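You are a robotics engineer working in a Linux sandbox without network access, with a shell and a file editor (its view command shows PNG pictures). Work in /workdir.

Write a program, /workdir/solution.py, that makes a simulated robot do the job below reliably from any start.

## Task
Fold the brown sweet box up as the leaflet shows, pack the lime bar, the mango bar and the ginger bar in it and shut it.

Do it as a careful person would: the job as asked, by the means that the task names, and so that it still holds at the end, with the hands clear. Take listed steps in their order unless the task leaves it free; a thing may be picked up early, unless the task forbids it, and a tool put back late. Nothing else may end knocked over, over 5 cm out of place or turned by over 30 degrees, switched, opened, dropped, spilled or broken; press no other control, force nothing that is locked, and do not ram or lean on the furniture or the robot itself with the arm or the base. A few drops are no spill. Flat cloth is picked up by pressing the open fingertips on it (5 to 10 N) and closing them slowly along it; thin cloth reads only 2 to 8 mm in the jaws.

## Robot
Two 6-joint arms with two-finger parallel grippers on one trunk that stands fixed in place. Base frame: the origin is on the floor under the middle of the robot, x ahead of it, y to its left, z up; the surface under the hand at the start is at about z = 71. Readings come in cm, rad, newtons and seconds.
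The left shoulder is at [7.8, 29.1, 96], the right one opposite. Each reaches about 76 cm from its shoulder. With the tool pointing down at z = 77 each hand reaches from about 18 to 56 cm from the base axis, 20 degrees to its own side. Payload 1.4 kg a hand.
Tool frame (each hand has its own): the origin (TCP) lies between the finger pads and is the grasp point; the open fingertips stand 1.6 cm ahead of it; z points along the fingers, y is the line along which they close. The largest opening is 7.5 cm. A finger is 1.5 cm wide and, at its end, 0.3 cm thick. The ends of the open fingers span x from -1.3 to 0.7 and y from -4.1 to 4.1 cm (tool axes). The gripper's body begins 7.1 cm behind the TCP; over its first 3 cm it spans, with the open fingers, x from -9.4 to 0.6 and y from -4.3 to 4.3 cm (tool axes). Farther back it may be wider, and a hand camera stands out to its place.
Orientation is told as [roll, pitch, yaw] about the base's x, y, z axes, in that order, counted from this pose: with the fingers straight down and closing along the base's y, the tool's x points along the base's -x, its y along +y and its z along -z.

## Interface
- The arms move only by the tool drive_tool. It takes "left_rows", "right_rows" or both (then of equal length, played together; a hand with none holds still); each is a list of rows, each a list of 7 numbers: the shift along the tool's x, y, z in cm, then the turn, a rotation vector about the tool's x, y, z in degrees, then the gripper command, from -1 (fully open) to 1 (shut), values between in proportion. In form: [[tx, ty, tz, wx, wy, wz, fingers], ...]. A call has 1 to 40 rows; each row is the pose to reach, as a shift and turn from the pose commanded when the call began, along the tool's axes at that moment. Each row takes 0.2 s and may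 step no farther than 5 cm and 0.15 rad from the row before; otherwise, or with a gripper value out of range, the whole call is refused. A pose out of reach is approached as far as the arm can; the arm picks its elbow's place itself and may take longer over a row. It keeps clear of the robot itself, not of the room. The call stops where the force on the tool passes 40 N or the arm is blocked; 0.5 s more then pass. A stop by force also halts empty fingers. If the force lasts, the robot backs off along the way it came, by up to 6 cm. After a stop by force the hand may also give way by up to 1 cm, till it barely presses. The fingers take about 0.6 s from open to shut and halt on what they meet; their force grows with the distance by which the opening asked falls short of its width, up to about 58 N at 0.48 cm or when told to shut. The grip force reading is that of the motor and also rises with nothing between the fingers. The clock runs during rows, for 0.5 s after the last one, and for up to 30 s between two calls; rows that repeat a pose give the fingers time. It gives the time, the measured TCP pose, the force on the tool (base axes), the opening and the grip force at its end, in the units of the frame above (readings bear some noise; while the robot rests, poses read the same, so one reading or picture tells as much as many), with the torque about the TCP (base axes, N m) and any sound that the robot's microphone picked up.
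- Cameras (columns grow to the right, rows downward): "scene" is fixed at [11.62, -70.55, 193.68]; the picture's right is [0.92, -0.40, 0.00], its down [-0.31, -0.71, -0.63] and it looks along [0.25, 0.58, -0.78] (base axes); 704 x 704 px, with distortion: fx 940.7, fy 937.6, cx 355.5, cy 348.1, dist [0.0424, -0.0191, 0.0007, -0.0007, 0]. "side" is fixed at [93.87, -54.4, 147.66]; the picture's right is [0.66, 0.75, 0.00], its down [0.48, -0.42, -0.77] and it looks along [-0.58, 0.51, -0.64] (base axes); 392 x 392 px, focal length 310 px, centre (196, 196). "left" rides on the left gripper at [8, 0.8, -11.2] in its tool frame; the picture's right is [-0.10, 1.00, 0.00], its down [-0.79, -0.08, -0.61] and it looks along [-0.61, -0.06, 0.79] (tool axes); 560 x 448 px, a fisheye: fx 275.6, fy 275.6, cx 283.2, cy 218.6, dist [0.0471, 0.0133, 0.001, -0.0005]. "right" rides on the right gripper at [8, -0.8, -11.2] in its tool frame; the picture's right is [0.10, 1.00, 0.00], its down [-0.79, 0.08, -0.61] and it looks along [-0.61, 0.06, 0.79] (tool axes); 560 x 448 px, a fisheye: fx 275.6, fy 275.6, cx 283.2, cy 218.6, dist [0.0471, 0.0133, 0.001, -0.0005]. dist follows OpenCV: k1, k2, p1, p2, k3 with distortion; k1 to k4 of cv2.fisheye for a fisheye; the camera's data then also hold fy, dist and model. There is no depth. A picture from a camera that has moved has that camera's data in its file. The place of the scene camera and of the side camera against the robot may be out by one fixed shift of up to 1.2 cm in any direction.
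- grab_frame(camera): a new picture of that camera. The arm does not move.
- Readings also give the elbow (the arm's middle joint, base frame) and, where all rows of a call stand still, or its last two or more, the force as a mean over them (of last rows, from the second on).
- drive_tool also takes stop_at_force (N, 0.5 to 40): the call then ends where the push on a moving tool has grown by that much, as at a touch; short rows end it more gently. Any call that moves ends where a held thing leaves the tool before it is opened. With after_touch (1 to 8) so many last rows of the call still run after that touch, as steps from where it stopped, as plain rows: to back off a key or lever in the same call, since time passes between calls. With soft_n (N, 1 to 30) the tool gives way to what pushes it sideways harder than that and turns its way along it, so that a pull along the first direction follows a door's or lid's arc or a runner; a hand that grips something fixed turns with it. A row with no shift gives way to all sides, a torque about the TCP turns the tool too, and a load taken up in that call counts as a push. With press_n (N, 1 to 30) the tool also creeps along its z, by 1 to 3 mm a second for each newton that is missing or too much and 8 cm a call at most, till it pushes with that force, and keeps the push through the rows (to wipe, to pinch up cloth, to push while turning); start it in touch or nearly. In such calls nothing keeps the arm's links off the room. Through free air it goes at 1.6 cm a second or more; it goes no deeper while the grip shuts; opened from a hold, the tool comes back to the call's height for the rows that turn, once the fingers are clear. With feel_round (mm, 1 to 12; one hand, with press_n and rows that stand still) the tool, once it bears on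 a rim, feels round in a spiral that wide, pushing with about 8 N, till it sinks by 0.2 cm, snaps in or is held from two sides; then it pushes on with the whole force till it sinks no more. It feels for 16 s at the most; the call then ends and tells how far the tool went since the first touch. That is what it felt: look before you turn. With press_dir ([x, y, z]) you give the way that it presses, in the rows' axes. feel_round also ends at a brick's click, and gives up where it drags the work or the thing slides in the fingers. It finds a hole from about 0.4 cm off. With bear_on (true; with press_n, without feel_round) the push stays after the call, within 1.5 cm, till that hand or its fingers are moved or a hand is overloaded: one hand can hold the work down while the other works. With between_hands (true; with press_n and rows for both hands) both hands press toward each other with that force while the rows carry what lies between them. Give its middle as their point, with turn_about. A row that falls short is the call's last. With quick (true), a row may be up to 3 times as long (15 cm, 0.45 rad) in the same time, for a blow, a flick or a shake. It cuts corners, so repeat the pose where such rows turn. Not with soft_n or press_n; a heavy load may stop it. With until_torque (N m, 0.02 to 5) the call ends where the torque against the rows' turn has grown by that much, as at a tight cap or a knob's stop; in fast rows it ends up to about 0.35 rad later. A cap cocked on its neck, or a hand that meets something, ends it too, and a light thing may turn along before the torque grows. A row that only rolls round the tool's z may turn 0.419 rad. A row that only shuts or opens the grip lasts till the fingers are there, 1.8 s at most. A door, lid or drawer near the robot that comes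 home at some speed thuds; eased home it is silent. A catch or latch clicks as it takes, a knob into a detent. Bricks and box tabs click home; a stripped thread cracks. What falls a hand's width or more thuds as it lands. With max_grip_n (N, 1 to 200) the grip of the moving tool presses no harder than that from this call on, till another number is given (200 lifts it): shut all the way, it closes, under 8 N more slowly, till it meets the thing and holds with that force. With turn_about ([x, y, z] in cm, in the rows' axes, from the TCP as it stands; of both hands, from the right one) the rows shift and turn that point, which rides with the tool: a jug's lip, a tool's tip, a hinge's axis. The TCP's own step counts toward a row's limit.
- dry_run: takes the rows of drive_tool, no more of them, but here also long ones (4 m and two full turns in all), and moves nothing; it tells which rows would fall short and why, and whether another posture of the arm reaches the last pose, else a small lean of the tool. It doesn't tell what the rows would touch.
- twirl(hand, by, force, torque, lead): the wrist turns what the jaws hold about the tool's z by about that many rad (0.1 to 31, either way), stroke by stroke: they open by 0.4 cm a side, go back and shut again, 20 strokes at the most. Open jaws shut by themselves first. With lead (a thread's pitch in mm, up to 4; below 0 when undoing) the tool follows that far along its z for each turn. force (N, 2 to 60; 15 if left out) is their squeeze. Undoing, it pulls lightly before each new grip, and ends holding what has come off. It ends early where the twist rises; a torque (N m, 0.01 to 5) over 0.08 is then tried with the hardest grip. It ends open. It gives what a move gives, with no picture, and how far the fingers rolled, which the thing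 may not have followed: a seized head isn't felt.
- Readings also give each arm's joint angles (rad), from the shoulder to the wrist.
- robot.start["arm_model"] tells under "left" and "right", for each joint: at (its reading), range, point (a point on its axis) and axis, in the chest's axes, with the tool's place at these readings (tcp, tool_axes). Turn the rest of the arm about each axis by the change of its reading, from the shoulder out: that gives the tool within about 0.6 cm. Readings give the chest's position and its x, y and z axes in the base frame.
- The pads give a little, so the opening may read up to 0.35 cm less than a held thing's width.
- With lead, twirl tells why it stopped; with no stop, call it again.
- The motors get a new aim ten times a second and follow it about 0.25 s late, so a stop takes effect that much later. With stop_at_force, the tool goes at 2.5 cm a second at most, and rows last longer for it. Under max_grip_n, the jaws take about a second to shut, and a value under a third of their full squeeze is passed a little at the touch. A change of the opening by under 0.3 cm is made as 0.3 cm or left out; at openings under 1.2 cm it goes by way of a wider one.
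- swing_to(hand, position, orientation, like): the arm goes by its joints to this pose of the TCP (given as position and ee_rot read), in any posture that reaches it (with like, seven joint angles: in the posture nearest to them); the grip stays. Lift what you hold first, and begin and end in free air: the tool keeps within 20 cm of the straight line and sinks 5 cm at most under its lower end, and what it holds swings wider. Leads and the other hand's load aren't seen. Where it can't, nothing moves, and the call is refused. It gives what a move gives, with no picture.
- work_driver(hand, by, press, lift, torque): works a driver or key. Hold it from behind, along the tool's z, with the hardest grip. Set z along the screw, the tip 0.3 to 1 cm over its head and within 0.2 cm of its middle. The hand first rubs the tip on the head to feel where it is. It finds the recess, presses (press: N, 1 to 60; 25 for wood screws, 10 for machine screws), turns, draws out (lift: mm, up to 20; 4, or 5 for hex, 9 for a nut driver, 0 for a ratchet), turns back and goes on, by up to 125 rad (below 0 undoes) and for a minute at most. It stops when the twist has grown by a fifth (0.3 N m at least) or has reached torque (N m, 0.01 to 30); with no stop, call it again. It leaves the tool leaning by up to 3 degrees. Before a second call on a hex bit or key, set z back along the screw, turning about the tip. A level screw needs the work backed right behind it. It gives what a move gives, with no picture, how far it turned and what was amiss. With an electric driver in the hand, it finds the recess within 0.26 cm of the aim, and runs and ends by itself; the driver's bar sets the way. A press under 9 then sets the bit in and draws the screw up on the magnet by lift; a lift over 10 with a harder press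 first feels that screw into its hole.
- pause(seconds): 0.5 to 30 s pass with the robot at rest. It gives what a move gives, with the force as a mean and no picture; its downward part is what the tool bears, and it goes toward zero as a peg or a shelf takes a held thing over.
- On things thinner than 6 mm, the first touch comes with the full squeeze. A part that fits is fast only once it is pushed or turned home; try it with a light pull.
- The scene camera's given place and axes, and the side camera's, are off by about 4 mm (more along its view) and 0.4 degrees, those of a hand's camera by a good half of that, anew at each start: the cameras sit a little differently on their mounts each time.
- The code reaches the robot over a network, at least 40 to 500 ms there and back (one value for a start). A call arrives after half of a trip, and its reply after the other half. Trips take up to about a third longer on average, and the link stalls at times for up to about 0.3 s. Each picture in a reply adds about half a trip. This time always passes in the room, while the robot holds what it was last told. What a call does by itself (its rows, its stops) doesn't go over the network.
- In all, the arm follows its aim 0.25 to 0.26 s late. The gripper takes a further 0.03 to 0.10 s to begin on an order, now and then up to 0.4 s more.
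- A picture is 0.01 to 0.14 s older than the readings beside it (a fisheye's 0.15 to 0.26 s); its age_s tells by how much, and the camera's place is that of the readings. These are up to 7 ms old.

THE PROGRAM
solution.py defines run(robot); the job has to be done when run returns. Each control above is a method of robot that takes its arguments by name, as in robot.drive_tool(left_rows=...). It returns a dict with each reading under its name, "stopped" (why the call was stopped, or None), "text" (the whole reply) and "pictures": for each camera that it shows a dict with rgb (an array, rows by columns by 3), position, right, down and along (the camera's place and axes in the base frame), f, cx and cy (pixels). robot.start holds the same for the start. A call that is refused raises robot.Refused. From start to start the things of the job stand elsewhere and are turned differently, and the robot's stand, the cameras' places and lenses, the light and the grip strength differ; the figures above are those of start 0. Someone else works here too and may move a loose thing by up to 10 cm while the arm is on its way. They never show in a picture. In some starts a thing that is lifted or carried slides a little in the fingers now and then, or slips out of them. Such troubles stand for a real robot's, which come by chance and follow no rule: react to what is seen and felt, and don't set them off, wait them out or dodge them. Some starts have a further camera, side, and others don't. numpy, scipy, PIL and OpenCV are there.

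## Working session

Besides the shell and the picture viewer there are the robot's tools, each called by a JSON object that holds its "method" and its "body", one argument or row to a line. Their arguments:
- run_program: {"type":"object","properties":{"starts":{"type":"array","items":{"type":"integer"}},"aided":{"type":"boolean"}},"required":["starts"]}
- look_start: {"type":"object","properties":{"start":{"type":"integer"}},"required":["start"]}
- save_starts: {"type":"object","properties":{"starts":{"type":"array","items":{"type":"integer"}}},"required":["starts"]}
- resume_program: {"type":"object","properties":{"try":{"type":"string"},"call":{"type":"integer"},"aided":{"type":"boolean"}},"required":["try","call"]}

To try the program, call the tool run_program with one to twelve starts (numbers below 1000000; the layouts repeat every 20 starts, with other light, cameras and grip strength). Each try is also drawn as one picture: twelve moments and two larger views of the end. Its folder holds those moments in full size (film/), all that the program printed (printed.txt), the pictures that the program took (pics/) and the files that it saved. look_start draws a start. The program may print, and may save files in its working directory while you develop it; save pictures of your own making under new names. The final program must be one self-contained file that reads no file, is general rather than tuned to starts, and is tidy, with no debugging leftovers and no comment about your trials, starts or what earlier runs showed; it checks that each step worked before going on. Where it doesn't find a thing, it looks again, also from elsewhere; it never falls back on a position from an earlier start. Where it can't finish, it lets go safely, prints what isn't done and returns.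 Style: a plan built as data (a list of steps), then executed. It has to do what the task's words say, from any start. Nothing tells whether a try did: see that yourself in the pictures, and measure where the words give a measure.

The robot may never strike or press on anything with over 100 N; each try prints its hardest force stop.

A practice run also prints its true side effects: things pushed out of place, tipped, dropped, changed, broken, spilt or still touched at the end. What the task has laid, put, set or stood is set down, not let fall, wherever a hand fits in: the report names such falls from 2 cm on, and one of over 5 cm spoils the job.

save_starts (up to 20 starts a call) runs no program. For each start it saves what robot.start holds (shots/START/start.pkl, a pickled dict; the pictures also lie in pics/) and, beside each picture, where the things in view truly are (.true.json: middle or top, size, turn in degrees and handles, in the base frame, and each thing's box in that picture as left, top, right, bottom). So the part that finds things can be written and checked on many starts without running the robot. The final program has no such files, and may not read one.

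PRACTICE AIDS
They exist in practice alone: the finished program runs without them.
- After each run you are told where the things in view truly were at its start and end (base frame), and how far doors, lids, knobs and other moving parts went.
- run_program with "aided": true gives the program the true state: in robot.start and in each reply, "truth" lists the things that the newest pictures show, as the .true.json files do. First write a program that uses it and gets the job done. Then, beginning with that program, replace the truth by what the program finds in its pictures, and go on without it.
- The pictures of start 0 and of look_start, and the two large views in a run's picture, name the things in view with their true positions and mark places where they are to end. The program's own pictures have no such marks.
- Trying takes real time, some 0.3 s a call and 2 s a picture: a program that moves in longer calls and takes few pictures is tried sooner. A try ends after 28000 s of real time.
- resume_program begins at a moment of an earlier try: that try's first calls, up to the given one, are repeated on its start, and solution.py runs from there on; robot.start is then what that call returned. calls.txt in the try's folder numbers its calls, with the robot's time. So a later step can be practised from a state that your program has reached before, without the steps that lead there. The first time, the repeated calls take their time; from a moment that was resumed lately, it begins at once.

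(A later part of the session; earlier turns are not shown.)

{"method": "run_program", "body": {
  "starts": [0,2,3,4,9,11,16,19],
  "aided": true
}}

```text
start 0: the program ran to its end; ended at 1460 s after 653 calls; force stops 1, the hardest at 40 N; side effects: none; picture: runs/072_start0/film.png
truly, at the start (base frame, cm): brown sweet box middle [49.3, 15.8, 73.1], turned 12.0 degrees; lime bar middle [41.6, -11.0, 74.7], turned -95.0 degrees; brown sweet box inside top [49.3, 16.0, 73.3], turned 12.0 degrees; mango bar middle [49.6, -11.7, 74.7], turned -95.0 degrees; ginger bar middle [57.6, -12.4, 74.7], turned -95.0 degrees; wooden tray middle [28.0, -41.5, 74.1], turned 0.0 degrees; brown sweet box left side middle [39.0, 13.7, 73.1], turned to -0.0 degrees (shut 90.0, open 0.0); brown sweet box left back ear middle [37.1, 23.0, 73.1], turned to 0.0 degrees (shut 90.0, open 0.0); brown sweet box left front ear middle [41.0, 4.2, 73.1], turned to -0.0 degrees (shut 90.0, open 0.0); brown sweet box left lid wing middle [36.3, 32.4, 73.1], turned to 0.0 degrees (shut 90.0, open 0.0); brown sweet box back wall middle [47.4, 25.2, 73.1], turned to -0.0 degrees (shut 90.0, open 0.0); brown sweet box front wall middle [51.2, 6.5, 73.1], turned to -0.0 degrees (shut 90.0, open 0.0); brown sweet box lid middle [45.6, 34.0, 73.1], turned to 0.0 degrees (shut 90.0, open 0.0); brown sweet box wall top middle [51.8, 3.9, 73.1], turned to -0.0 degrees (shut 90.0, open 0.0); brown sweet box inner wall middle [52.3, 1.3, 73.1], turned to 0.0 degrees (shut 90.0, open 0.0); brown sweet box right side middle [59.6, 17.9, 73.1], turned to -0.0 degrees (shut 90.0, open 0.0)
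truly, at the end (base frame, cm): brown sweet box middle [39.4, 10.4, 73.2], turned -10.0 degrees; lime bar middle [41.6, -11.0, 74.7], turned -95.0 degrees; brown sweet box inside top [39.4, 10.5, 73.3], turned -10.0 degrees; mango bar middle [49.6, -11.7, 74.7], turned -95.0 degrees; ginger bar middle [57.6, -12.4, 74.7], turned -95.0 degrees; wooden tray middle [28.0, -41.5, 74.1], turned 0.0 degrees; brown sweet box left lid wing middle [33.4, 30.5, 73.2], turned to 0.1 degrees (shut 90.0, open 0.0); brown sweet box lid flap middle [44.2, 37.0, 73.2], turned to 0.0 degrees (shut 90.0, open 0.0); brown sweet box lid middle [42.7, 28.6, 73.2], turned to 0.0 degrees (shut 90.0, open 0.0); brown sweet box left back ear middle [34.0, 18.4, 76.4], turned to 87.6 degrees (shut 90.0, open 0.0); brown sweet box back wall middle [41.1, 19.7, 73.2], turned to -0.0 degrees (shut 90.0, open 0.0); brown sweet box left side middle [30.4, 12.0, 75.3], turned to 65.2 degrees (shut 90.0, open 0.0); brown sweet box right lid wing middle [52.0, 27.2, 73.2], turned to 0.1 degrees (shut 90.0, open 0.0); brown sweet box right back ear middle [46.7, 16.2, 76.0], turned to 84.5 degrees (shut 90.0, open 0.0); brown sweet box left front ear middle [31.6, 4.1, 76.5], turned to 75.1 degrees (shut 90.0, open 0.0); sweets board middle [49.6, -11.7, 73.4], turned -95.0 degrees
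truly, parts that move: brown sweet box left side turns from 90 (shut) to 0 (open) degrees: -0 at the start, -0 to 134.8 on the way, 65.2 at the end; brown sweet box left back ear turns from 90 (shut) to 0 (open) degrees: 0 at the start, -1.4 to 151.1 on the way, 87.6 at the end; brown sweet box left front ear turns from 90 (shut) to 0 (open) degrees: -0 at the start, -1.3 to 148.5 on the way, 75.1 at the end; brown sweet box left lid wing turns from 90 (shut) to 0 (open) degrees: 0 at the start, 0 to 0.1 on the way, 0.1 at the end; brown sweet box back wall turns from 90 (shut) to 0 (open) degrees: -0 at the start, -0.2 to 0.2 on the way, -0 at the end; brown sweet box front wall turns from 90 (shut) to 0 (open) degrees: -0 at the start, -0.2 to 90.8 on the way, 16.2 at the end; brown sweet box lid turns from 90 (shut) to 0 (open) degrees: 0 at the start, -0.1 to 0.1 on the way, 0 at the end; brown sweet box wall top turns from 90 (shut) to 0 (open) degrees: -0 at the start, -0.7 to 8.5 on the way, 1.2 at the end
real s 1996 cpu 78

start 2: the program ran to its end; ended at 1722 s after 866 calls; force stops 2, the hardest at 40 N; side effects: none; picture: runs/072_start2/film.png
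truly, at the start (base frame, cm): brown sweet box middle [47.3, 19.5, 73.1], turned 3.0 degrees; lime bar middle [43.4, -10.4, 74.7], turned -103.0 degrees; brown sweet box inside top [47.3, 19.7, 73.3], turned 3.0 degrees; mango bar middle [51.2, -12.2, 74.7], turned -103.0 degrees; ginger bar middle [59.0, -14.0, 74.7], turned -103.0 degrees; brown sweet box left side middle [36.8, 19.0, 73.1], turned to -0.0 degrees (shut 90.0, open 0.0); brown sweet box left front ear middle [37.2, 9.3, 73.1], turned to -0.0 degrees (shut 90.0, open 0.0); brown sweet box left back ear middle [36.3, 28.5, 73.1], turned to 0.0 degrees (shut 90.0, open 0.0); brown sweet box front wall middle [47.7, 10.0, 73.1], turned to -0.0 degrees (shut 90.0, open 0.0); brown sweet box wall top middle [47.8, 7.3, 73.1], turned to -0.0 degrees (shut 90.0, open 0.0); wooden tray middle [28.0, -41.5, 74.1], turned 0.0 degrees; brown sweet box inner wall middle [48.0, 4.7, 73.1], turned to 0.0 degrees (shut 90.0, open 0.0); brown sweet box back wall middle [46.8, 29.0, 73.1], turned to -0.0 degrees (shut 90.0, open 0.0); brown sweet box left lid wing middle [36.9, 37.9, 73.1], turned to 0.0 degrees (shut 90.0, open 0.0); brown sweet box right side middle [57.8, 20.0, 73.1], turned to -0.0 degrees (shut 90.0, open 0.0); brown sweet box right front ear middle [58.2, 10.3, 73.1], turned to -0.0 degrees (shut 90.0, open 0.0)
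truly, at the end (base frame, cm): brown sweet box middle [39.4, 7.6, 73.2], turned -8.0 degrees; lime bar middle [43.4, -10.4, 74.7], turned -103.0 degrees; brown sweet box inside top [39.4, 7.7, 73.3], turned -8.0 degrees; mango bar middle [51.2, -12.2, 74.7], turned -103.0 degrees; ginger bar middle [59.0, -14.0, 74.7], turned -103.0 degrees; wooden tray middle [28.0, -41.5, 74.1], turned 0.0 degrees; brown sweet box left lid wing middle [32.5, 27.5, 73.2], turned to 1.0 degrees (shut 90.0, open 0.0); brown sweet box lid flap middle [43.0, 34.4, 73.2], turned to 0.0 degrees (shut 90.0, open 0.0); brown sweet box lid middle [41.9, 25.9, 73.1], turned to -0.0 degrees (shut 90.0, open 0.0); brown sweet box left back ear middle [34.5, 15.4, 75.9], turned to 83.2 degrees (shut 90.0, open 0.0); brown sweet box back wall middle [40.7, 17.0, 73.2], turned to 0.0 degrees (shut 90.0, open 0.0); brown sweet box right lid wing middle [51.3, 24.9, 73.2], turned to 0.2 degrees (shut 90.0, open 0.0); brown sweet box left side middle [31.0, 8.7, 75.5], turned to 81.3 degrees (shut 90.0, open 0.0); brown sweet box right back ear middle [46.3, 14.0, 75.9], turned to 79.6 degrees (shut 90.0, open 0.0); sweets board middle [51.2, -12.2, 73.4], turned -103.0 degrees; brown sweet box wall top middle [38.1, -2.3, 77.2], turned to 52.9 degrees (shut 90.0, open 0.0)
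truly, parts that move: brown sweet box left side turns from 90 (shut) to 0 (open) degrees: -0 at the start, -0 to 136.8 on the way, 81.3 at the end; brown sweet box left front ear turns from 90 (shut) to 0 (open) degrees: -0 at the start, -4.8 to 145.8 on the way, 85.3 at the end; brown sweet box left back ear turns from 90 (shut) to 0 (open) degrees: 0 at the start, -4.8 to 144.3 on the way, 83.2 at the end; brown sweet box front wall turns from 90 (shut) to 0 (open) degrees: -0 at the start, -0.1 to 93.2 on the way, 52.3 at the end; brown sweet box wall top turns from 90 (shut) to 0 (open) degrees: -0 at the start, -0.4 to 90.7 on the way, 52.9 at the end; brown sweet box inner wall turns from 90 (shut) to 0 (open) degrees: 0 at the start, 0 to 132 on the way, 46.8 at the end; brown sweet box back wall turns from 90 (shut) to 0 (open) degrees: -0 at the start, -1.1 to 2.4 on the way, 0 at the end; brown sweet box left lid wing turns from 90 (shut) to 0 (open) degrees: 0 at the start, 0 to 1.2 on the way, 1 at the end
real s 2478 cpu 87

start 3: the program ran to its end; ended at 2133 s after 1163 calls; force stops 5, the hardest at 40 N; side effects: none; picture: runs/072_start3/film.png
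truly, at the start (base frame, cm): brown sweet box middle [45.2, 17.2, 73.1], turned -30.0 degrees; lime bar middle [44.4, -10.8, 74.7], turned -101.0 degrees; brown sweet box inside top [45.3, 17.3, 73.3], turned -30.0 degrees; mango bar middle [52.3, -12.3, 74.7], turned -101.0 degrees; ginger bar middle [60.1, -13.8, 74.7], turned -101.0 degrees; brown sweet box left side middle [36.0, 22.4, 73.1], turned to -0.0 degrees (shut 90.0, open 0.0); brown sweet box left front ear middle [31.2, 13.9, 73.1], turned to -0.0 degrees (shut 90.0, open 0.0); brown sweet box left back ear middle [40.7, 30.6, 73.1], turned to 0.0 degrees (shut 90.0, open 0.0); brown sweet box front wall middle [40.5, 8.9, 73.1], turned to -0.0 degrees (shut 90.0, open 0.0); brown sweet box wall top middle [39.2, 6.6, 73.1], turned to -0.0 degrees (shut 90.0, open 0.0); brown sweet box inner wall middle [37.8, 4.3, 73.1], turned to 0.0 degrees (shut 90.0, open 0.0); brown sweet box back wall middle [49.9, 25.5, 73.1], turned to -0.0 degrees (shut 90.0, open 0.0); wooden tray middle [28.0, -41.5, 74.1], turned 0.0 degrees; brown sweet box left lid wing middle [46.2, 38.2, 73.1], turned to 0.0 degrees (shut 90.0, open 0.0); brown sweet box right side middle [54.3, 12.0, 73.1], turned to -0.0 degrees (shut 90.0, open 0.0); brown sweet box right front ear middle [49.5, 3.5, 73.1], turned to -0.0 degrees (shut 90.0, open 0.0)
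truly, at the end (base frame, cm): brown sweet box middle [41.4, 9.1, 73.1], turned -14.0 degrees; lime bar middle [45.8, 8.4, 74.1], turned -104.0 degrees; brown sweet box inside top [41.4, 9.3, 73.3], turned -14.0 degrees; mango bar middle [42.0, 9.4, 74.1], turned -102.0 degrees; ginger bar middle [37.4, 10.6, 74.1], turned -102.0 degrees; wooden tray middle [28.0, -41.5, 74.1], turned 0.0 degrees; brown sweet box left back ear middle [37.6, 17.1, 75.5], turned to 89.6 degrees (shut 90.0, open 0.0); brown sweet box back wall middle [43.1, 16.2, 75.5], turned to 87.5 degrees (shut 90.0, open 0.0); brown sweet box left lid wing middle [34.1, 11.4, 75.8], turned to 95.2 degrees (shut 90.0, open 0.0); brown sweet box left side middle [33.4, 11.0, 75.5], turned to 89.6 degrees (shut 90.0, open 0.0); brown sweet box lid middle [41.5, 9.8, 77.6], turned to 94.8 degrees (shut 90.0, open 0.0); brown sweet box right back ear middle [48.3, 14.5, 75.5], turned to 89.6 degrees (shut 90.0, open 0.0); brown sweet box left front ear middle [34.6, 3.7, 75.5], turned to 89.6 degrees (shut 90.0, open 0.0); brown sweet box wall top middle [39.7, 2.5, 77.9], turned to 82.9 degrees (shut 90.0, open 0.0); brown sweet box right lid wing middle [48.9, 7.8, 75.8], turned to 92.1 degrees (shut 90.0, open 0.0); sweets board middle [52.3, -12.3, 73.4], turned -101.0 degrees
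truly, parts that move: brown sweet box left side turns from 90 (shut) to 0 (open) degrees: -0 at the start, -0 to 134.2 on the way, 89.6 at the end; brown sweet box left front ear turns from 90 (shut) to 0 (open) degrees: -0 at the start, -0.3 to 145.5 on the way, 89.6 at the end; brown sweet box left back ear turns from 90 (shut) to 0 (open) degrees: 0 at the start, -0.2 to 153.3 on the way, 89.6 at the end; brown sweet box front wall turns from 90 (shut) to 0 (open) degrees: -0 at the start, -0.1 to 95.6 on the way, 89.4 at the end; brown sweet box wall top turns from 90 (shut) to 0 (open) degrees: -0 at the start, -4.4 to 92.7 on the way, 82.9 at the end; brown sweet box inner wall turns from 90 (shut) to 0 (open) degrees: 0 at the start, 0 to 141 on the way, 96.3 at the end; brown sweet box back wall turns from 90 (shut) to 0 (open) degrees: -0 at the start, -1.2 to 90.6 on the way, 87.5 at the end; brown sweet box left lid wing turns from 90 (shut) to 0 (open) degrees: 0 at the start, 0 to 162.5 on the way, 95.2 at the end
real s 2951 cpu 105

start 4: the program ran to its end; ended at 2151 s after 1042 calls; force stops 1, the hardest at 40 N; side effects: none; picture: runs/072_start4/film.png
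truly, at the start (base frame, cm): brown sweet box middle [49.6, 17.6, 73.1], turned 24.0 degrees; lime bar middle [43.4, -11.4, 74.7], turned -87.0 degrees; brown sweet box inside top [49.6, 17.7, 73.3], turned 24.0 degrees; mango bar middle [51.4, -11.0, 74.7], turned -87.0 degrees; ginger bar middle [59.4, -10.5, 74.7], turned -87.0 degrees; brown sweet box left side middle [40.0, 13.4, 73.1], turned to -0.0 degrees (shut 90.0, open 0.0); brown sweet box left back ear middle [36.2, 22.1, 73.1], turned to 0.0 degrees (shut 90.0, open 0.0); sweets board middle [51.4, -11.0, 73.4], turned -87.0 degrees; brown sweet box left front ear middle [43.9, 4.4, 73.1], turned to -0.0 degrees (shut 90.0, open 0.0); brown sweet box left lid wing middle [33.4, 31.0, 73.1], turned to 0.0 degrees (shut 90.0, open 0.0); brown sweet box back wall middle [45.8, 26.3, 73.1], turned to -0.0 degrees (shut 90.0, open 0.0); brown sweet box front wall middle [53.5, 8.8, 73.1], turned to -0.0 degrees (shut 90.0, open 0.0); brown sweet box wall top middle [54.5, 6.4, 73.1], turned to -0.0 degrees (shut 90.0, open 0.0); brown sweet box lid middle [42.2, 34.6, 73.1], turned to 0.0 degrees (shut 90.0, open 0.0); wooden tray middle [28.0, -41.5, 74.1], turned 0.0 degrees; brown sweet box inner wall middle [55.6, 3.9, 73.1], turned to 0.0 degrees (shut 90.0, open 0.0)
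truly, at the end (base frame, cm): brown sweet box middle [42.4, 10.4, 73.1], turned -11.0 degrees; lime bar middle [47.0, 9.8, 74.1], turned -100.0 degrees; brown sweet box inside top [42.4, 10.5, 73.3], turned -11.0 degrees; mango bar middle [42.8, 10.6, 74.1], turned -99.0 degrees; ginger bar middle [38.1, 11.5, 74.1], turned -100.0 degrees; wooden tray middle [28.0, -41.5, 74.1], turned 0.0 degrees; brown sweet box left back ear middle [38.3, 18.1, 75.5], turned to 89.4 degrees (shut 90.0, open 0.0); brown sweet box back wall middle [43.8, 17.5, 75.5], turned to 87.5 degrees (shut 90.0, open 0.0); brown sweet box left lid wing middle [35.1, 12.3, 75.8], turned to 97.0 degrees (shut 90.0, open 0.0); brown sweet box left side middle [34.4, 11.9, 75.5], turned to 89.7 degrees (shut 90.0, open 0.0); brown sweet box lid middle [42.5, 11.1, 77.6], turned to 95.0 degrees (shut 90.0, open 0.0); brown sweet box left front ear middle [35.9, 4.7, 75.5], turned to 89.6 degrees (shut 90.0, open 0.0); brown sweet box wall top middle [41.1, 3.6, 77.9], turned to 87.9 degrees (shut 90.0, open 0.0); brown sweet box right lid wing middle [49.9, 9.4, 75.8], turned to 93.4 degrees (shut 90.0, open 0.0); brown sweet box lid flap middle [41.2, 4.5, 75.4], turned to 84.3 degrees (shut 90.0, open 0.0); brown sweet box inner wall middle [41.1, 4.0, 75.6], turned to 91.5 degrees (shut 90.0, open 0.0)
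truly, parts that move: brown sweet box left side turns from 90 (shut) to 0 (open) degrees: -0 at the start, -0 to 134.8 on the way, 89.7 at the end; brown sweet box left back ear turns from 90 (shut) to 0 (open) degrees: 0 at the start, -1.3 to 148.6 on the way, 89.4 at the end; brown sweet box left front ear turns from 90 (shut) to 0 (open) degrees: -0 at the start, -1.3 to 142.6 on the way, 89.6 at the end; brown sweet box left lid wing turns from 90 (shut) to 0 (open) degrees: 0 at the start, 0 to 164.7 on the way, 97 at the end; brown sweet box back wall turns from 90 (shut) to 0 (open) degrees: -0 at the start, -0.2 to 90.6 on the way, 87.5 at the end; brown sweet box front wall turns from 90 (shut) to 0 (open) degrees: -0 at the start, -0.1 to 90.6 on the way, 89.4 at the end; brown sweet box wall top turns from 90 (shut) to 0 (open) degrees: -0 at the start, -0.8 to 90.7 on the way, 87.9 at the end; brown sweet box lid turns from 90 (shut) to 0 (open) degrees: 0 at the start, -0.6 to 95 on the way, 95 at the end
real s 2844 cpu 87

start 9: the program ran to its end; ended at 2320 s after 1097 calls; force stops 0; side effects: none; picture: runs/072_start9/film.png
truly, at the start (base frame, cm): brown sweet box middle [47.0, 17.2, 73.1], turned -24.0 degrees; lime bar middle [45.7, -11.0, 74.7], turned -93.0 degrees; brown sweet box inside top [47.0, 17.4, 73.3], turned -24.0 degrees; mango bar middle [53.7, -11.4, 74.7], turned -93.0 degrees; ginger bar middle [61.7, -11.9, 74.7], turned -93.0 degrees; brown sweet box left side middle [37.3, 21.4, 73.1], turned to -0.0 degrees (shut 90.0, open 0.0); brown sweet box left front ear middle [33.4, 12.5, 73.1], turned to -0.0 degrees (shut 90.0, open 0.0); brown sweet box front wall middle [43.1, 8.5, 73.1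], turned to -0.0 degrees (shut 90.0, open 0.0); brown sweet box left back ear middle [41.1, 30.1, 73.1], turned to 0.0 degrees (shut 90.0, open 0.0); brown sweet box wall top middle [42.1, 6.0, 73.1], turned to -0.0 degrees (shut 90.0, open 0.0); brown sweet box inner wall middle [41.0, 3.6, 73.1], turned to 0.0 degrees (shut 90.0, open 0.0); brown sweet box back wall middle [50.8, 25.9, 73.1], turned to -0.0 degrees (shut 90.0, open 0.0); sweets board middle [53.7, -11.4, 73.4], turned -93.0 degrees; brown sweet box right side middle [56.6, 13.0, 73.1], turned to -0.0 degrees (shut 90.0, open 0.0); brown sweet box right front ear middle [52.7, 4.1, 73.1], turned to -0.0 degrees (shut 90.0, open 0.0); brown sweet box left lid wing middle [45.8, 38.2, 73.1], turned to 0.0 degrees (shut 90.0, open 0.0)
truly, at the end (base frame, cm): brown sweet box middle [42.3, 9.3, 73.1], turned -11.0 degrees; lime bar middle [46.6, 8.8, 74.1], turned -101.0 degrees; brown sweet box inside top [42.3, 9.4, 73.3], turned -11.0 degrees; mango bar middle [42.2, 9.9, 74.1], turned -101.0 degrees; ginger bar middle [37.7, 10.4, 74.1], turned -101.0 degrees; wooden tray middle [28.0, -41.5, 74.1], turned 0.0 degrees; brown sweet box left back ear middle [38.2, 17.0, 75.5], turned to 89.6 degrees (shut 90.0, open 0.0); brown sweet box back wall middle [43.7, 16.4, 75.5], turned to 87.5 degrees (shut 90.0, open 0.0); brown sweet box left lid wing middle [35.0, 11.2, 75.7], turned to 95.0 degrees (shut 90.0, open 0.0); brown sweet box left side middle [34.3, 10.8, 75.5], turned to 89.7 degrees (shut 90.0, open 0.0); brown sweet box lid middle [42.4, 10.0, 77.5], turned to 95.3 degrees (shut 90.0, open 0.0); brown sweet box right back ear middle [49.0, 14.9, 75.5], turned to 89.4 degrees (shut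 90.0, open 0.0); brown sweet box left front ear middle [35.8, 3.6, 75.5], turned to 89.6 degrees (shut 90.0, open 0.0); brown sweet box right lid wing middle [49.7, 8.3, 75.7], turned to 97.6 degrees (shut 90.0, open 0.0); brown sweet box wall top middle [41.0, 2.5, 77.9], turned to 80.6 degrees (shut 90.0, open 0.0)
truly, parts that move: brown sweet box left side turns from 90 (shut) to 0 (open) degrees: -0 at the start, -0 to 136.6 on the way, 89.7 at the end; brown sweet box left front ear turns from 90 (shut) to 0 (open) degrees: -0 at the start, -4.4 to 145.7 on the way, 89.6 at the end; brown sweet box front wall turns from 90 (shut) to 0 (open) degrees: -0 at the start, -0.1 to 98.1 on the way, 89.5 at the end; brown sweet box left back ear turns from 90 (shut) to 0 (open) degrees: 0 at the start, -4.4 to 152.6 on the way, 89.6 at the end; brown sweet box wall top turns from 90 (shut) to 0 (open) degrees: -0 at the start, -0.4 to 87 on the way, 80.6 at the end; brown sweet box inner wall turns from 90 (shut) to 0 (open) degrees: 0 at the start, 0 to 140.8 on the way, 98.4 at the end; brown sweet box back wall turns from 90 (shut) to 0 (open) degrees: -0 at the start, -1.9 to 90.6 on the way, 87.5 at the end; brown sweet box right side turns from 90 (shut) to 0 (open) degrees: -0 at the start, -0 to 134.7 on the way, 89.7 at the end
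real s 3115 cpu 137

start 11: the program ran to its end; ended at 1228 s after 599 calls; force stops 0; side effects: none; picture: runs/072_start11/film.png
truly, at the start (base frame, cm): brown sweet box middle [48.2, 18.7, 73.1], turned 20.0 degrees; lime bar middle [40.2, -12.5, 74.7], turned -87.0 degrees; brown sweet box inside top [48.1, 18.9, 73.3], turned 20.0 degrees; mango bar middle [48.2, -12.1, 74.7], turned -87.0 degrees; ginger bar middle [56.2, -11.6, 74.7], turned -87.0 degrees; sweets board middle [48.2, -12.1, 73.4], turned -87.0 degrees; brown sweet box left side middle [38.3, 15.1, 73.1], turned to -0.0 degrees (shut 90.0, open 0.0); brown sweet box left back ear middle [35.1, 24.0, 73.1], turned to 0.0 degrees (shut 90.0, open 0.0); brown sweet box left front ear middle [41.6, 6.0, 73.1], turned to -0.0 degrees (shut 90.0, open 0.0); brown sweet box inner wall middle [53.3, 4.7, 73.1], turned to 0.0 degrees (shut 90.0, open 0.0); brown sweet box back wall middle [44.9, 27.7, 73.1], turned to -0.0 degrees (shut 90.0, open 0.0); brown sweet box left lid wing middle [32.8, 33.2, 73.1], turned to 0.0 degrees (shut 90.0, open 0.0); brown sweet box front wall middle [51.4, 9.8, 73.1], turned to -0.0 degrees (shut 90.0, open 0.0); brown sweet box wall top middle [52.4, 7.2, 73.1], turned to -0.0 degrees (shut 90.0, open 0.0); wooden tray middle [28.0, -41.5, 74.1], turned 0.0 degrees; brown sweet box lid middle [41.9, 36.1, 73.1], turned to 0.0 degrees (shut 90.0, open 0.0)
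truly, at the end (base frame, cm): brown sweet box middle [40.5, 17.8, 73.2], turned -10.0 degrees; lime bar middle [40.2, -12.5, 74.7], turned -87.0 degrees; brown sweet box inside top [40.6, 18.0, 73.3], turned -10.0 degrees; mango bar middle [48.2, -12.1, 74.7], turned -87.0 degrees; ginger bar middle [56.2, -11.6, 74.7], turned -87.0 degrees; brown sweet box left lid wing middle [34.3, 38.0, 73.2], turned to 0.7 degrees (shut 90.0, open 0.0); wooden tray middle [28.0, -41.5, 74.1], turned 0.0 degrees; brown sweet box left back ear middle [35.7, 25.7, 76.0], turned to 87.9 degrees (shut 90.0, open 0.0); brown sweet box lid middle [43.6, 36.1, 73.2], turned to -0.0 degrees (shut 90.0, open 0.0); brown sweet box lid flap middle [45.1, 44.5, 73.2], turned to 0.0 degrees (shut 90.0, open 0.0); brown sweet box left side middle [32.0, 19.3, 75.5], turned to 77.6 degrees (shut 90.0, open 0.0); brown sweet box back wall middle [42.1, 27.2, 73.2], turned to 0.0 degrees (shut 90.0, open 0.0); brown sweet box right back ear middle [48.0, 24.0, 76.2], turned to 79.5 degrees (shut 90.0, open 0.0); brown sweet box right lid wing middle [53.0, 34.8, 73.2], turned to 0.0 degrees (shut 90.0, open 0.0); brown sweet box left front ear middle [33.6, 11.7, 76.1], turned to 83.0 degrees (shut 90.0, open 0.0); brown sweet box right side middle [49.3, 16.4, 75.4], turned to 72.7 degrees (shut 90.0, open 0.0)
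truly, parts that move: brown sweet box left side turns from 90 (shut) to 0 (open) degrees: -0 at the start, -0 to 135.4 on the way, 77.6 at the end; brown sweet box left back ear turns from 90 (shut) to 0 (open) degrees: 0 at the start, -2.1 to 151.5 on the way, 87.9 at the end; brown sweet box left front ear turns from 90 (shut) to 0 (open) degrees: -0 at the start, -2.1 to 143.8 on the way, 83 at the end; brown sweet box inner wall turns from 90 (shut) to 0 (open) degrees: 0 at the start, 0 to 63.3 on the way, 34.9 at the end; brown sweet box back wall turns from 90 (shut) to 0 (open) degrees: -0 at the start, -0.1 to 0.1 on the way, 0 at the end; brown sweet box left lid wing turns from 90 (shut) to 0 (open) degrees: 0 at the start, 0 to 0.8 on the way, 0.7 at the end; brown sweet box front wall turns from 90 (shut) to 0 (open) degrees: -0 at the start, -0.2 to 3.4 on the way, 0 at the end; brown sweet box wall top turns from 90 (shut) to 0 (open) degrees: -0 at the start, -0.7 to 7.6 on the way, 0.8 at the end
real s 1806 cpu 56

start 16: the program ran to its end; ended at 1178 s after 612 calls; force stops 0; side effects: none; picture: runs/072_start16/film.png
truly, at the start (base frame, cm): brown sweet box middle [46.3, 16.4, 73.1], turned 31.0 degrees; lime bar middle [45.4, -12.5, 74.7], turned -88.0 degrees; brown sweet box inside top [46.2, 16.6, 73.3], turned 31.0 degrees; mango bar middle [53.4, -12.3, 74.7], turned -88.0 degrees; ginger bar middle [61.4, -12.0, 74.7], turned -88.0 degrees; brown sweet box left back ear middle [32.4, 19.2, 73.1], turned to 0.0 degrees (shut 90.0, open 0.0); brown sweet box left side middle [37.2, 11.1, 73.1], turned to 0.0 degrees (shut 90.0, open 0.0); brown sweet box back wall middle [41.4, 24.6, 73.1], turned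 to -0.0 degrees (shut 90.0, open 0.0); brown sweet box left lid wing middle [28.6, 27.8, 73.1], turned to 0.0 degrees (shut 90.0, open 0.0); wooden tray middle [28.0, -41.5, 74.1], turned 0.0 degrees; brown sweet box left front ear middle [42.2, 2.7, 73.1], turned to -0.0 degrees (shut 90.0, open 0.0); brown sweet box lid middle [36.9, 32.4, 73.1], turned to -0.0 degrees (shut 90.0, open 0.0); brown sweet box front wall middle [51.1, 8.2, 73.1], turned to -0.0 degrees (shut 90.0, open 0.0); brown sweet box wall top middle [52.5, 5.9, 73.1], turned to -0.0 degrees (shut 90.0, open 0.0); brown sweet box right back ear middle [50.5, 29.9, 73.1], turned to 0.0 degrees (shut 90.0, open 0.0); brown sweet box right side middle [55.3, 21.8, 73.1], turned to -0.0 degrees (shut 90.0, open 0.0)
truly, at the end (base frame, cm): brown sweet box middle [42.4, -1.7, 75.1], turned -9.0 degrees; lime bar middle [45.4, -12.5, 74.7], turned -88.0 degrees; brown sweet box inside top [42.4, -1.5, 75.2], turned -9.0 degrees; mango bar middle [53.4, -12.3, 74.7], turned -88.0 degrees; ginger bar middle [61.4, -12.0, 74.7], turned -88.0 degrees; wooden tray middle [28.0, -41.5, 74.1], turned 0.0 degrees; brown sweet box left lid wing middle [35.9, 18.3, 73.5], turned to 0.6 degrees (shut 90.0, open 0.0); brown sweet box lid flap middle [46.5, 25.0, 73.3], turned to 0.6 degrees (shut 90.0, open 0.0); brown sweet box wall top middle [40.8, -11.0, 80.3], turned to 30.4 degrees (shut 90.0, open 0.0); brown sweet box inner wall middle [41.1, -8.7, 80.9], turned to 82.4 degrees (shut 90.0, open 0.0); brown sweet box front wall middle [41.0, -9.9, 77.9], turned to 53.7 degrees (shut 90.0, open 0.0); brown sweet box left front ear middle [35.8, -7.5, 78.4], turned to 85.6 degrees (shut 90.0, open 0.0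); brown sweet box lid middle [45.2, 16.6, 73.7], turned to 2.2 degrees (shut 90.0, open 0.0); brown sweet box right front ear middle [46.8, -9.1, 78.6], turned to 86.0 degrees (shut 90.0, open 0.0); brown sweet box left back ear middle [37.7, 6.5, 76.8], turned to 84.1 degrees (shut 90.0, open 0.0); brown sweet box back wall middle [43.8, 7.7, 74.1], turned to 1.8 degrees (shut 90.0, open 0.0)
truly, parts that move: brown sweet box left back ear turns from 90 (shut) to 0 (open) degrees: 0 at the start, -2.8 to 146 on the way, 84.1 at the end; brown sweet box left side turns from 90 (shut) to 0 (open) degrees: 0 at the start, 0 to 135.8 on the way, 82.7 at the end; brown sweet box back wall turns from 90 (shut) to 0 (open) degrees: -0 at the start, -0.3 to 1.8 on the way, 1.8 at the end; brown sweet box left lid wing turns from 90 (shut) to 0 (open) degrees: 0 at the start, 0 to 0.6 on the way, 0.6 at the end; brown sweet box left front ear turns from 90 (shut) to 0 (open) degrees: -0 at the start, -2.8 to 147.4 on the way, 85.6 at the end; brown sweet box lid turns from 90 (shut) to 0 (open) degrees: -0 at the start, -0.1 to 2.2 on the way, 2.2 at the end; brown sweet box front wall turns from 90 (shut) to 0 (open) degrees: -0 at the start, -0.3 to 92.3 on the way, 53.7 at the end; brown sweet box wall top turns from 90 (shut) to 0 (open) degrees: -0 at the start, -1.8 to 59.3 on the way, 30.4 at the end
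real s 1743 cpu 96

start 19: the program ran to its end; ended at 1270 s after 663 calls; force stops 0; side effects: none; picture: runs/072_start19/film.png
truly, at the start (base frame, cm): brown sweet box middle [52.3, 15.4, 73.1], turned 12.0 degrees; lime bar middle [43.5, -10.9, 74.7], turned -94.0 degrees; brown sweet box inside top [52.2, 15.6, 73.3], turned 12.0 degrees; mango bar middle [51.5, -11.5, 74.7], turned -94.0 degrees; ginger bar middle [59.5, -12.1, 74.7], turned -94.0 degrees; wooden tray middle [28.0, -41.5, 74.1], turned 0.0 degrees; brown sweet box left side middle [42.0, 13.2, 73.1], turned to -0.0 degrees (shut 90.0, open 0.0); brown sweet box left back ear middle [40.0, 22.5, 73.1], turned to 0.0 degrees (shut 90.0, open 0.0); brown sweet box left front ear middle [44.1, 3.7, 73.1], turned to -0.0 degrees (shut 90.0, open 0.0); brown sweet box left lid wing middle [39.0, 31.8, 73.1], turned to 0.0 degrees (shut 90.0, open 0.0); brown sweet box back wall middle [50.2, 24.7, 73.1], turned to -0.0 degrees (shut 90.0, open 0.0); brown sweet box front wall middle [54.3, 6.1, 73.1], turned to -0.0 degrees (shut 90.0, open 0.0); brown sweet box wall top middle [54.9, 3.5, 73.1], turned to -0.0 degrees (shut 90.0, open 0.0); brown sweet box lid middle [48.3, 33.5, 73.1], turned to 0.0 degrees (shut 90.0, open 0.0); brown sweet box inner wall middle [55.4, 0.9, 73.1], turned to 0.0 degrees (shut 90.0, open 0.0); sweets board middle [51.5, -11.5, 73.4], turned -94.0 degrees
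truly, at the end (base frame, cm): brown sweet box middle [41.1, 10.0, 73.2], turned -8.0 degrees; lime bar middle [43.5, -10.9, 74.7], turned -94.0 degrees; brown sweet box inside top [41.1, 10.2, 73.3], turned -8.0 degrees; mango bar middle [51.5, -11.5, 74.7], turned -94.0 degrees; ginger bar middle [59.5, -12.1, 74.7], turned -94.0 degrees; wooden tray middle [28.0, -41.5, 74.1], turned 0.0 degrees; brown sweet box left lid wing middle [34.4, 30.0, 73.2], turned to 0.1 degrees (shut 90.0, open 0.0); brown sweet box lid flap middle [44.9, 36.8, 73.2], turned to 0.0 degrees (shut 90.0, open 0.0); brown sweet box lid middle [43.7, 28.3, 73.2], turned to 0.0 degrees (shut 90.0, open 0.0); brown sweet box left back ear middle [36.3, 17.8, 75.9], turned to 85.8 degrees (shut 90.0, open 0.0); brown sweet box back wall middle [42.4, 19.4, 73.2], turned to -0.1 degrees (shut 90.0, open 0.0); brown sweet box left side middle [32.7, 11.2, 75.5], turned to 81.6 degrees (shut 90.0, open 0.0); brown sweet box right lid wing middle [53.1, 27.3, 73.2], turned to 0.1 degrees (shut 90.0, open 0.0); brown sweet box right back ear middle [48.0, 16.2, 75.9], turned to 82.8 degrees (shut 90.0, open 0.0); brown sweet box left front ear middle [34.5, 3.8, 75.9], turned to 85.0 degrees (shut 90.0, open 0.0); sweets board middle [51.5, -11.5, 73.4], turned -94.0 degrees
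truly, parts that move: brown sweet box left side turns from 90 (shut) to 0 (open) degrees: -0 at the start, -0 to 138 on the way, 81.6 at the end; brown sweet box left back ear turns from 90 (shut) to 0 (open) degrees: 0 at the start, -7.2 to 148.8 on the way, 85.8 at the end; brown sweet box left front ear turns from 90 (shut) to 0 (open) degrees: -0 at the start, -7.2 to 146.8 on the way, 85 at the end; brown sweet box left lid wing turns from 90 (shut) to 0 (open) degrees: 0 at the start, 0 to 0.1 on the way, 0.1 at the end; brown sweet box back wall turns from 90 (shut) to 0 (open) degrees: -0 at the start, -1 to 0.1 on the way, -0.1 at the end; brown sweet box front wall turns from 90 (shut) to 0 (open) degrees: -0 at the start, -0.1 to 92 on the way, 42.2 at the end; brown sweet box wall top turns from 90 (shut) to 0 (open) degrees: -0 at the start, -0.5 to 85.5 on the way, 47.5 at the end; brown sweet box lid turns from 90 (shut) to 0 (open) degrees: 0 at the start, -0.1 to 0.1 on the way, 0 at the end
real s 1897 cpu 65
```

```bash
cd /workdir && dev/sum.py 072
```

```text
072_start0 find 9 W1, side 234, far 291 S1, iw 88, surv 15, lbe 138 S2, rbe 48, lfe 58, rfe 29, up 28, lift 37, raise 29, >roll t=1007 W1 S2 R1 real s 1996
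      [lbe] the right hand cannot hold the box down
      [lbe] the right hand cannot hold the box down
      [roll] the tabs of the front wall do not click home
      [roll] the tabs of the front wall do not click home
      [roll] the tabs of the front wall do not click home
      [roll] GAVE UP at roll
072_start2 find 8 W1, side 474 S2, far 277 S1, iw 119, surv 14, lbe 42, rbe 66, lfe 60, rfe 26, up 27, lift 36, raise 26, >roll t=1177 R1 real s 2478
      [roll] the tabs of the front wall do not click home
      [roll] the tabs of the front wall do not click home
      [roll] the tabs of the front wall do not click home
      [roll] GAVE UP at roll
072_start3 find 7 W1, side 304 S5, far 196 W1, iw 110, surv 14, lbe 36, rbe 44, lfe 53, rfe 25, up 42, lift 32, raise 25, roll 345, rwing 178, lwing 213, flap 179, liftlid 49, back 31, lime 54, mango 39, ginger 40, shut 115, >done t=2133 real s 2951
      [roll] the tabs of the front wall do not click home
072_start4 find 10 W1, side 248 S1, far 210, iw 130, surv 15, lbe 38, rbe 69, lfe 59, rfe 27, up 25, lift 35, raise 33, roll 229 N1 R5, rwing 253 R4, lwing 225, flap 192, liftlid 53, back 33, lime 57 R1, mango 46, ginger 46, shut 116 N1, >done t=2151 real s 2844
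072_start9 find 10 W1, side 261 W1, far 299 W3, iw 125, surv 14, lbe 59, rbe 68, lfe 63, rfe 27, up 26, lift 38, raise 27, roll 251 N1 R1, rwing 202, lwing 248, flap 193, liftlid 52, back 33, lime 55 W1 N2 R1, mango 45 N1, ginger 47 N1, shut 176, >done t=2320 real s 3115
072_start11 find 10 W1, side 324 W1, far 173, iw 180, surv 14, lbe 38, rbe 48, lfe 60, rfe 27, >up t=873 real s 1806
      [up] the inner wall does not stay folded
      [up] the inner wall does not stay folded
      [up] the inner wall does not stay folded
      [up] GAVE UP at up
072_start16 find 7 W1, side 162, far 188 W1, iw 142, surv 13, lbe 65 W1, rbe 79 W3, lfe 54, rfe 24, up 24, lift 32, raise 30, >roll t=821 W16 N26 R5 real s 1743
      [roll] the left hand cannot reach the top of the front wall
      [roll] the box does not stay where it is seen
      [roll] the box does not stay where it is seen
      [roll] GAVE UP at roll
072_start19 find 8 W1, side 209, far 172, iw 114, surv 36, lbe 36, rbe 47, lfe 56, rfe 25, up 25, lift 35, raise 40, >roll t=804 R1 real s 1897
      [roll] the tabs of the front wall do not click home
      [roll] the tabs of the front wall do not click home
      [roll] the tabs of the front wall do not click home
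      [roll] GAVE UP at roll
```

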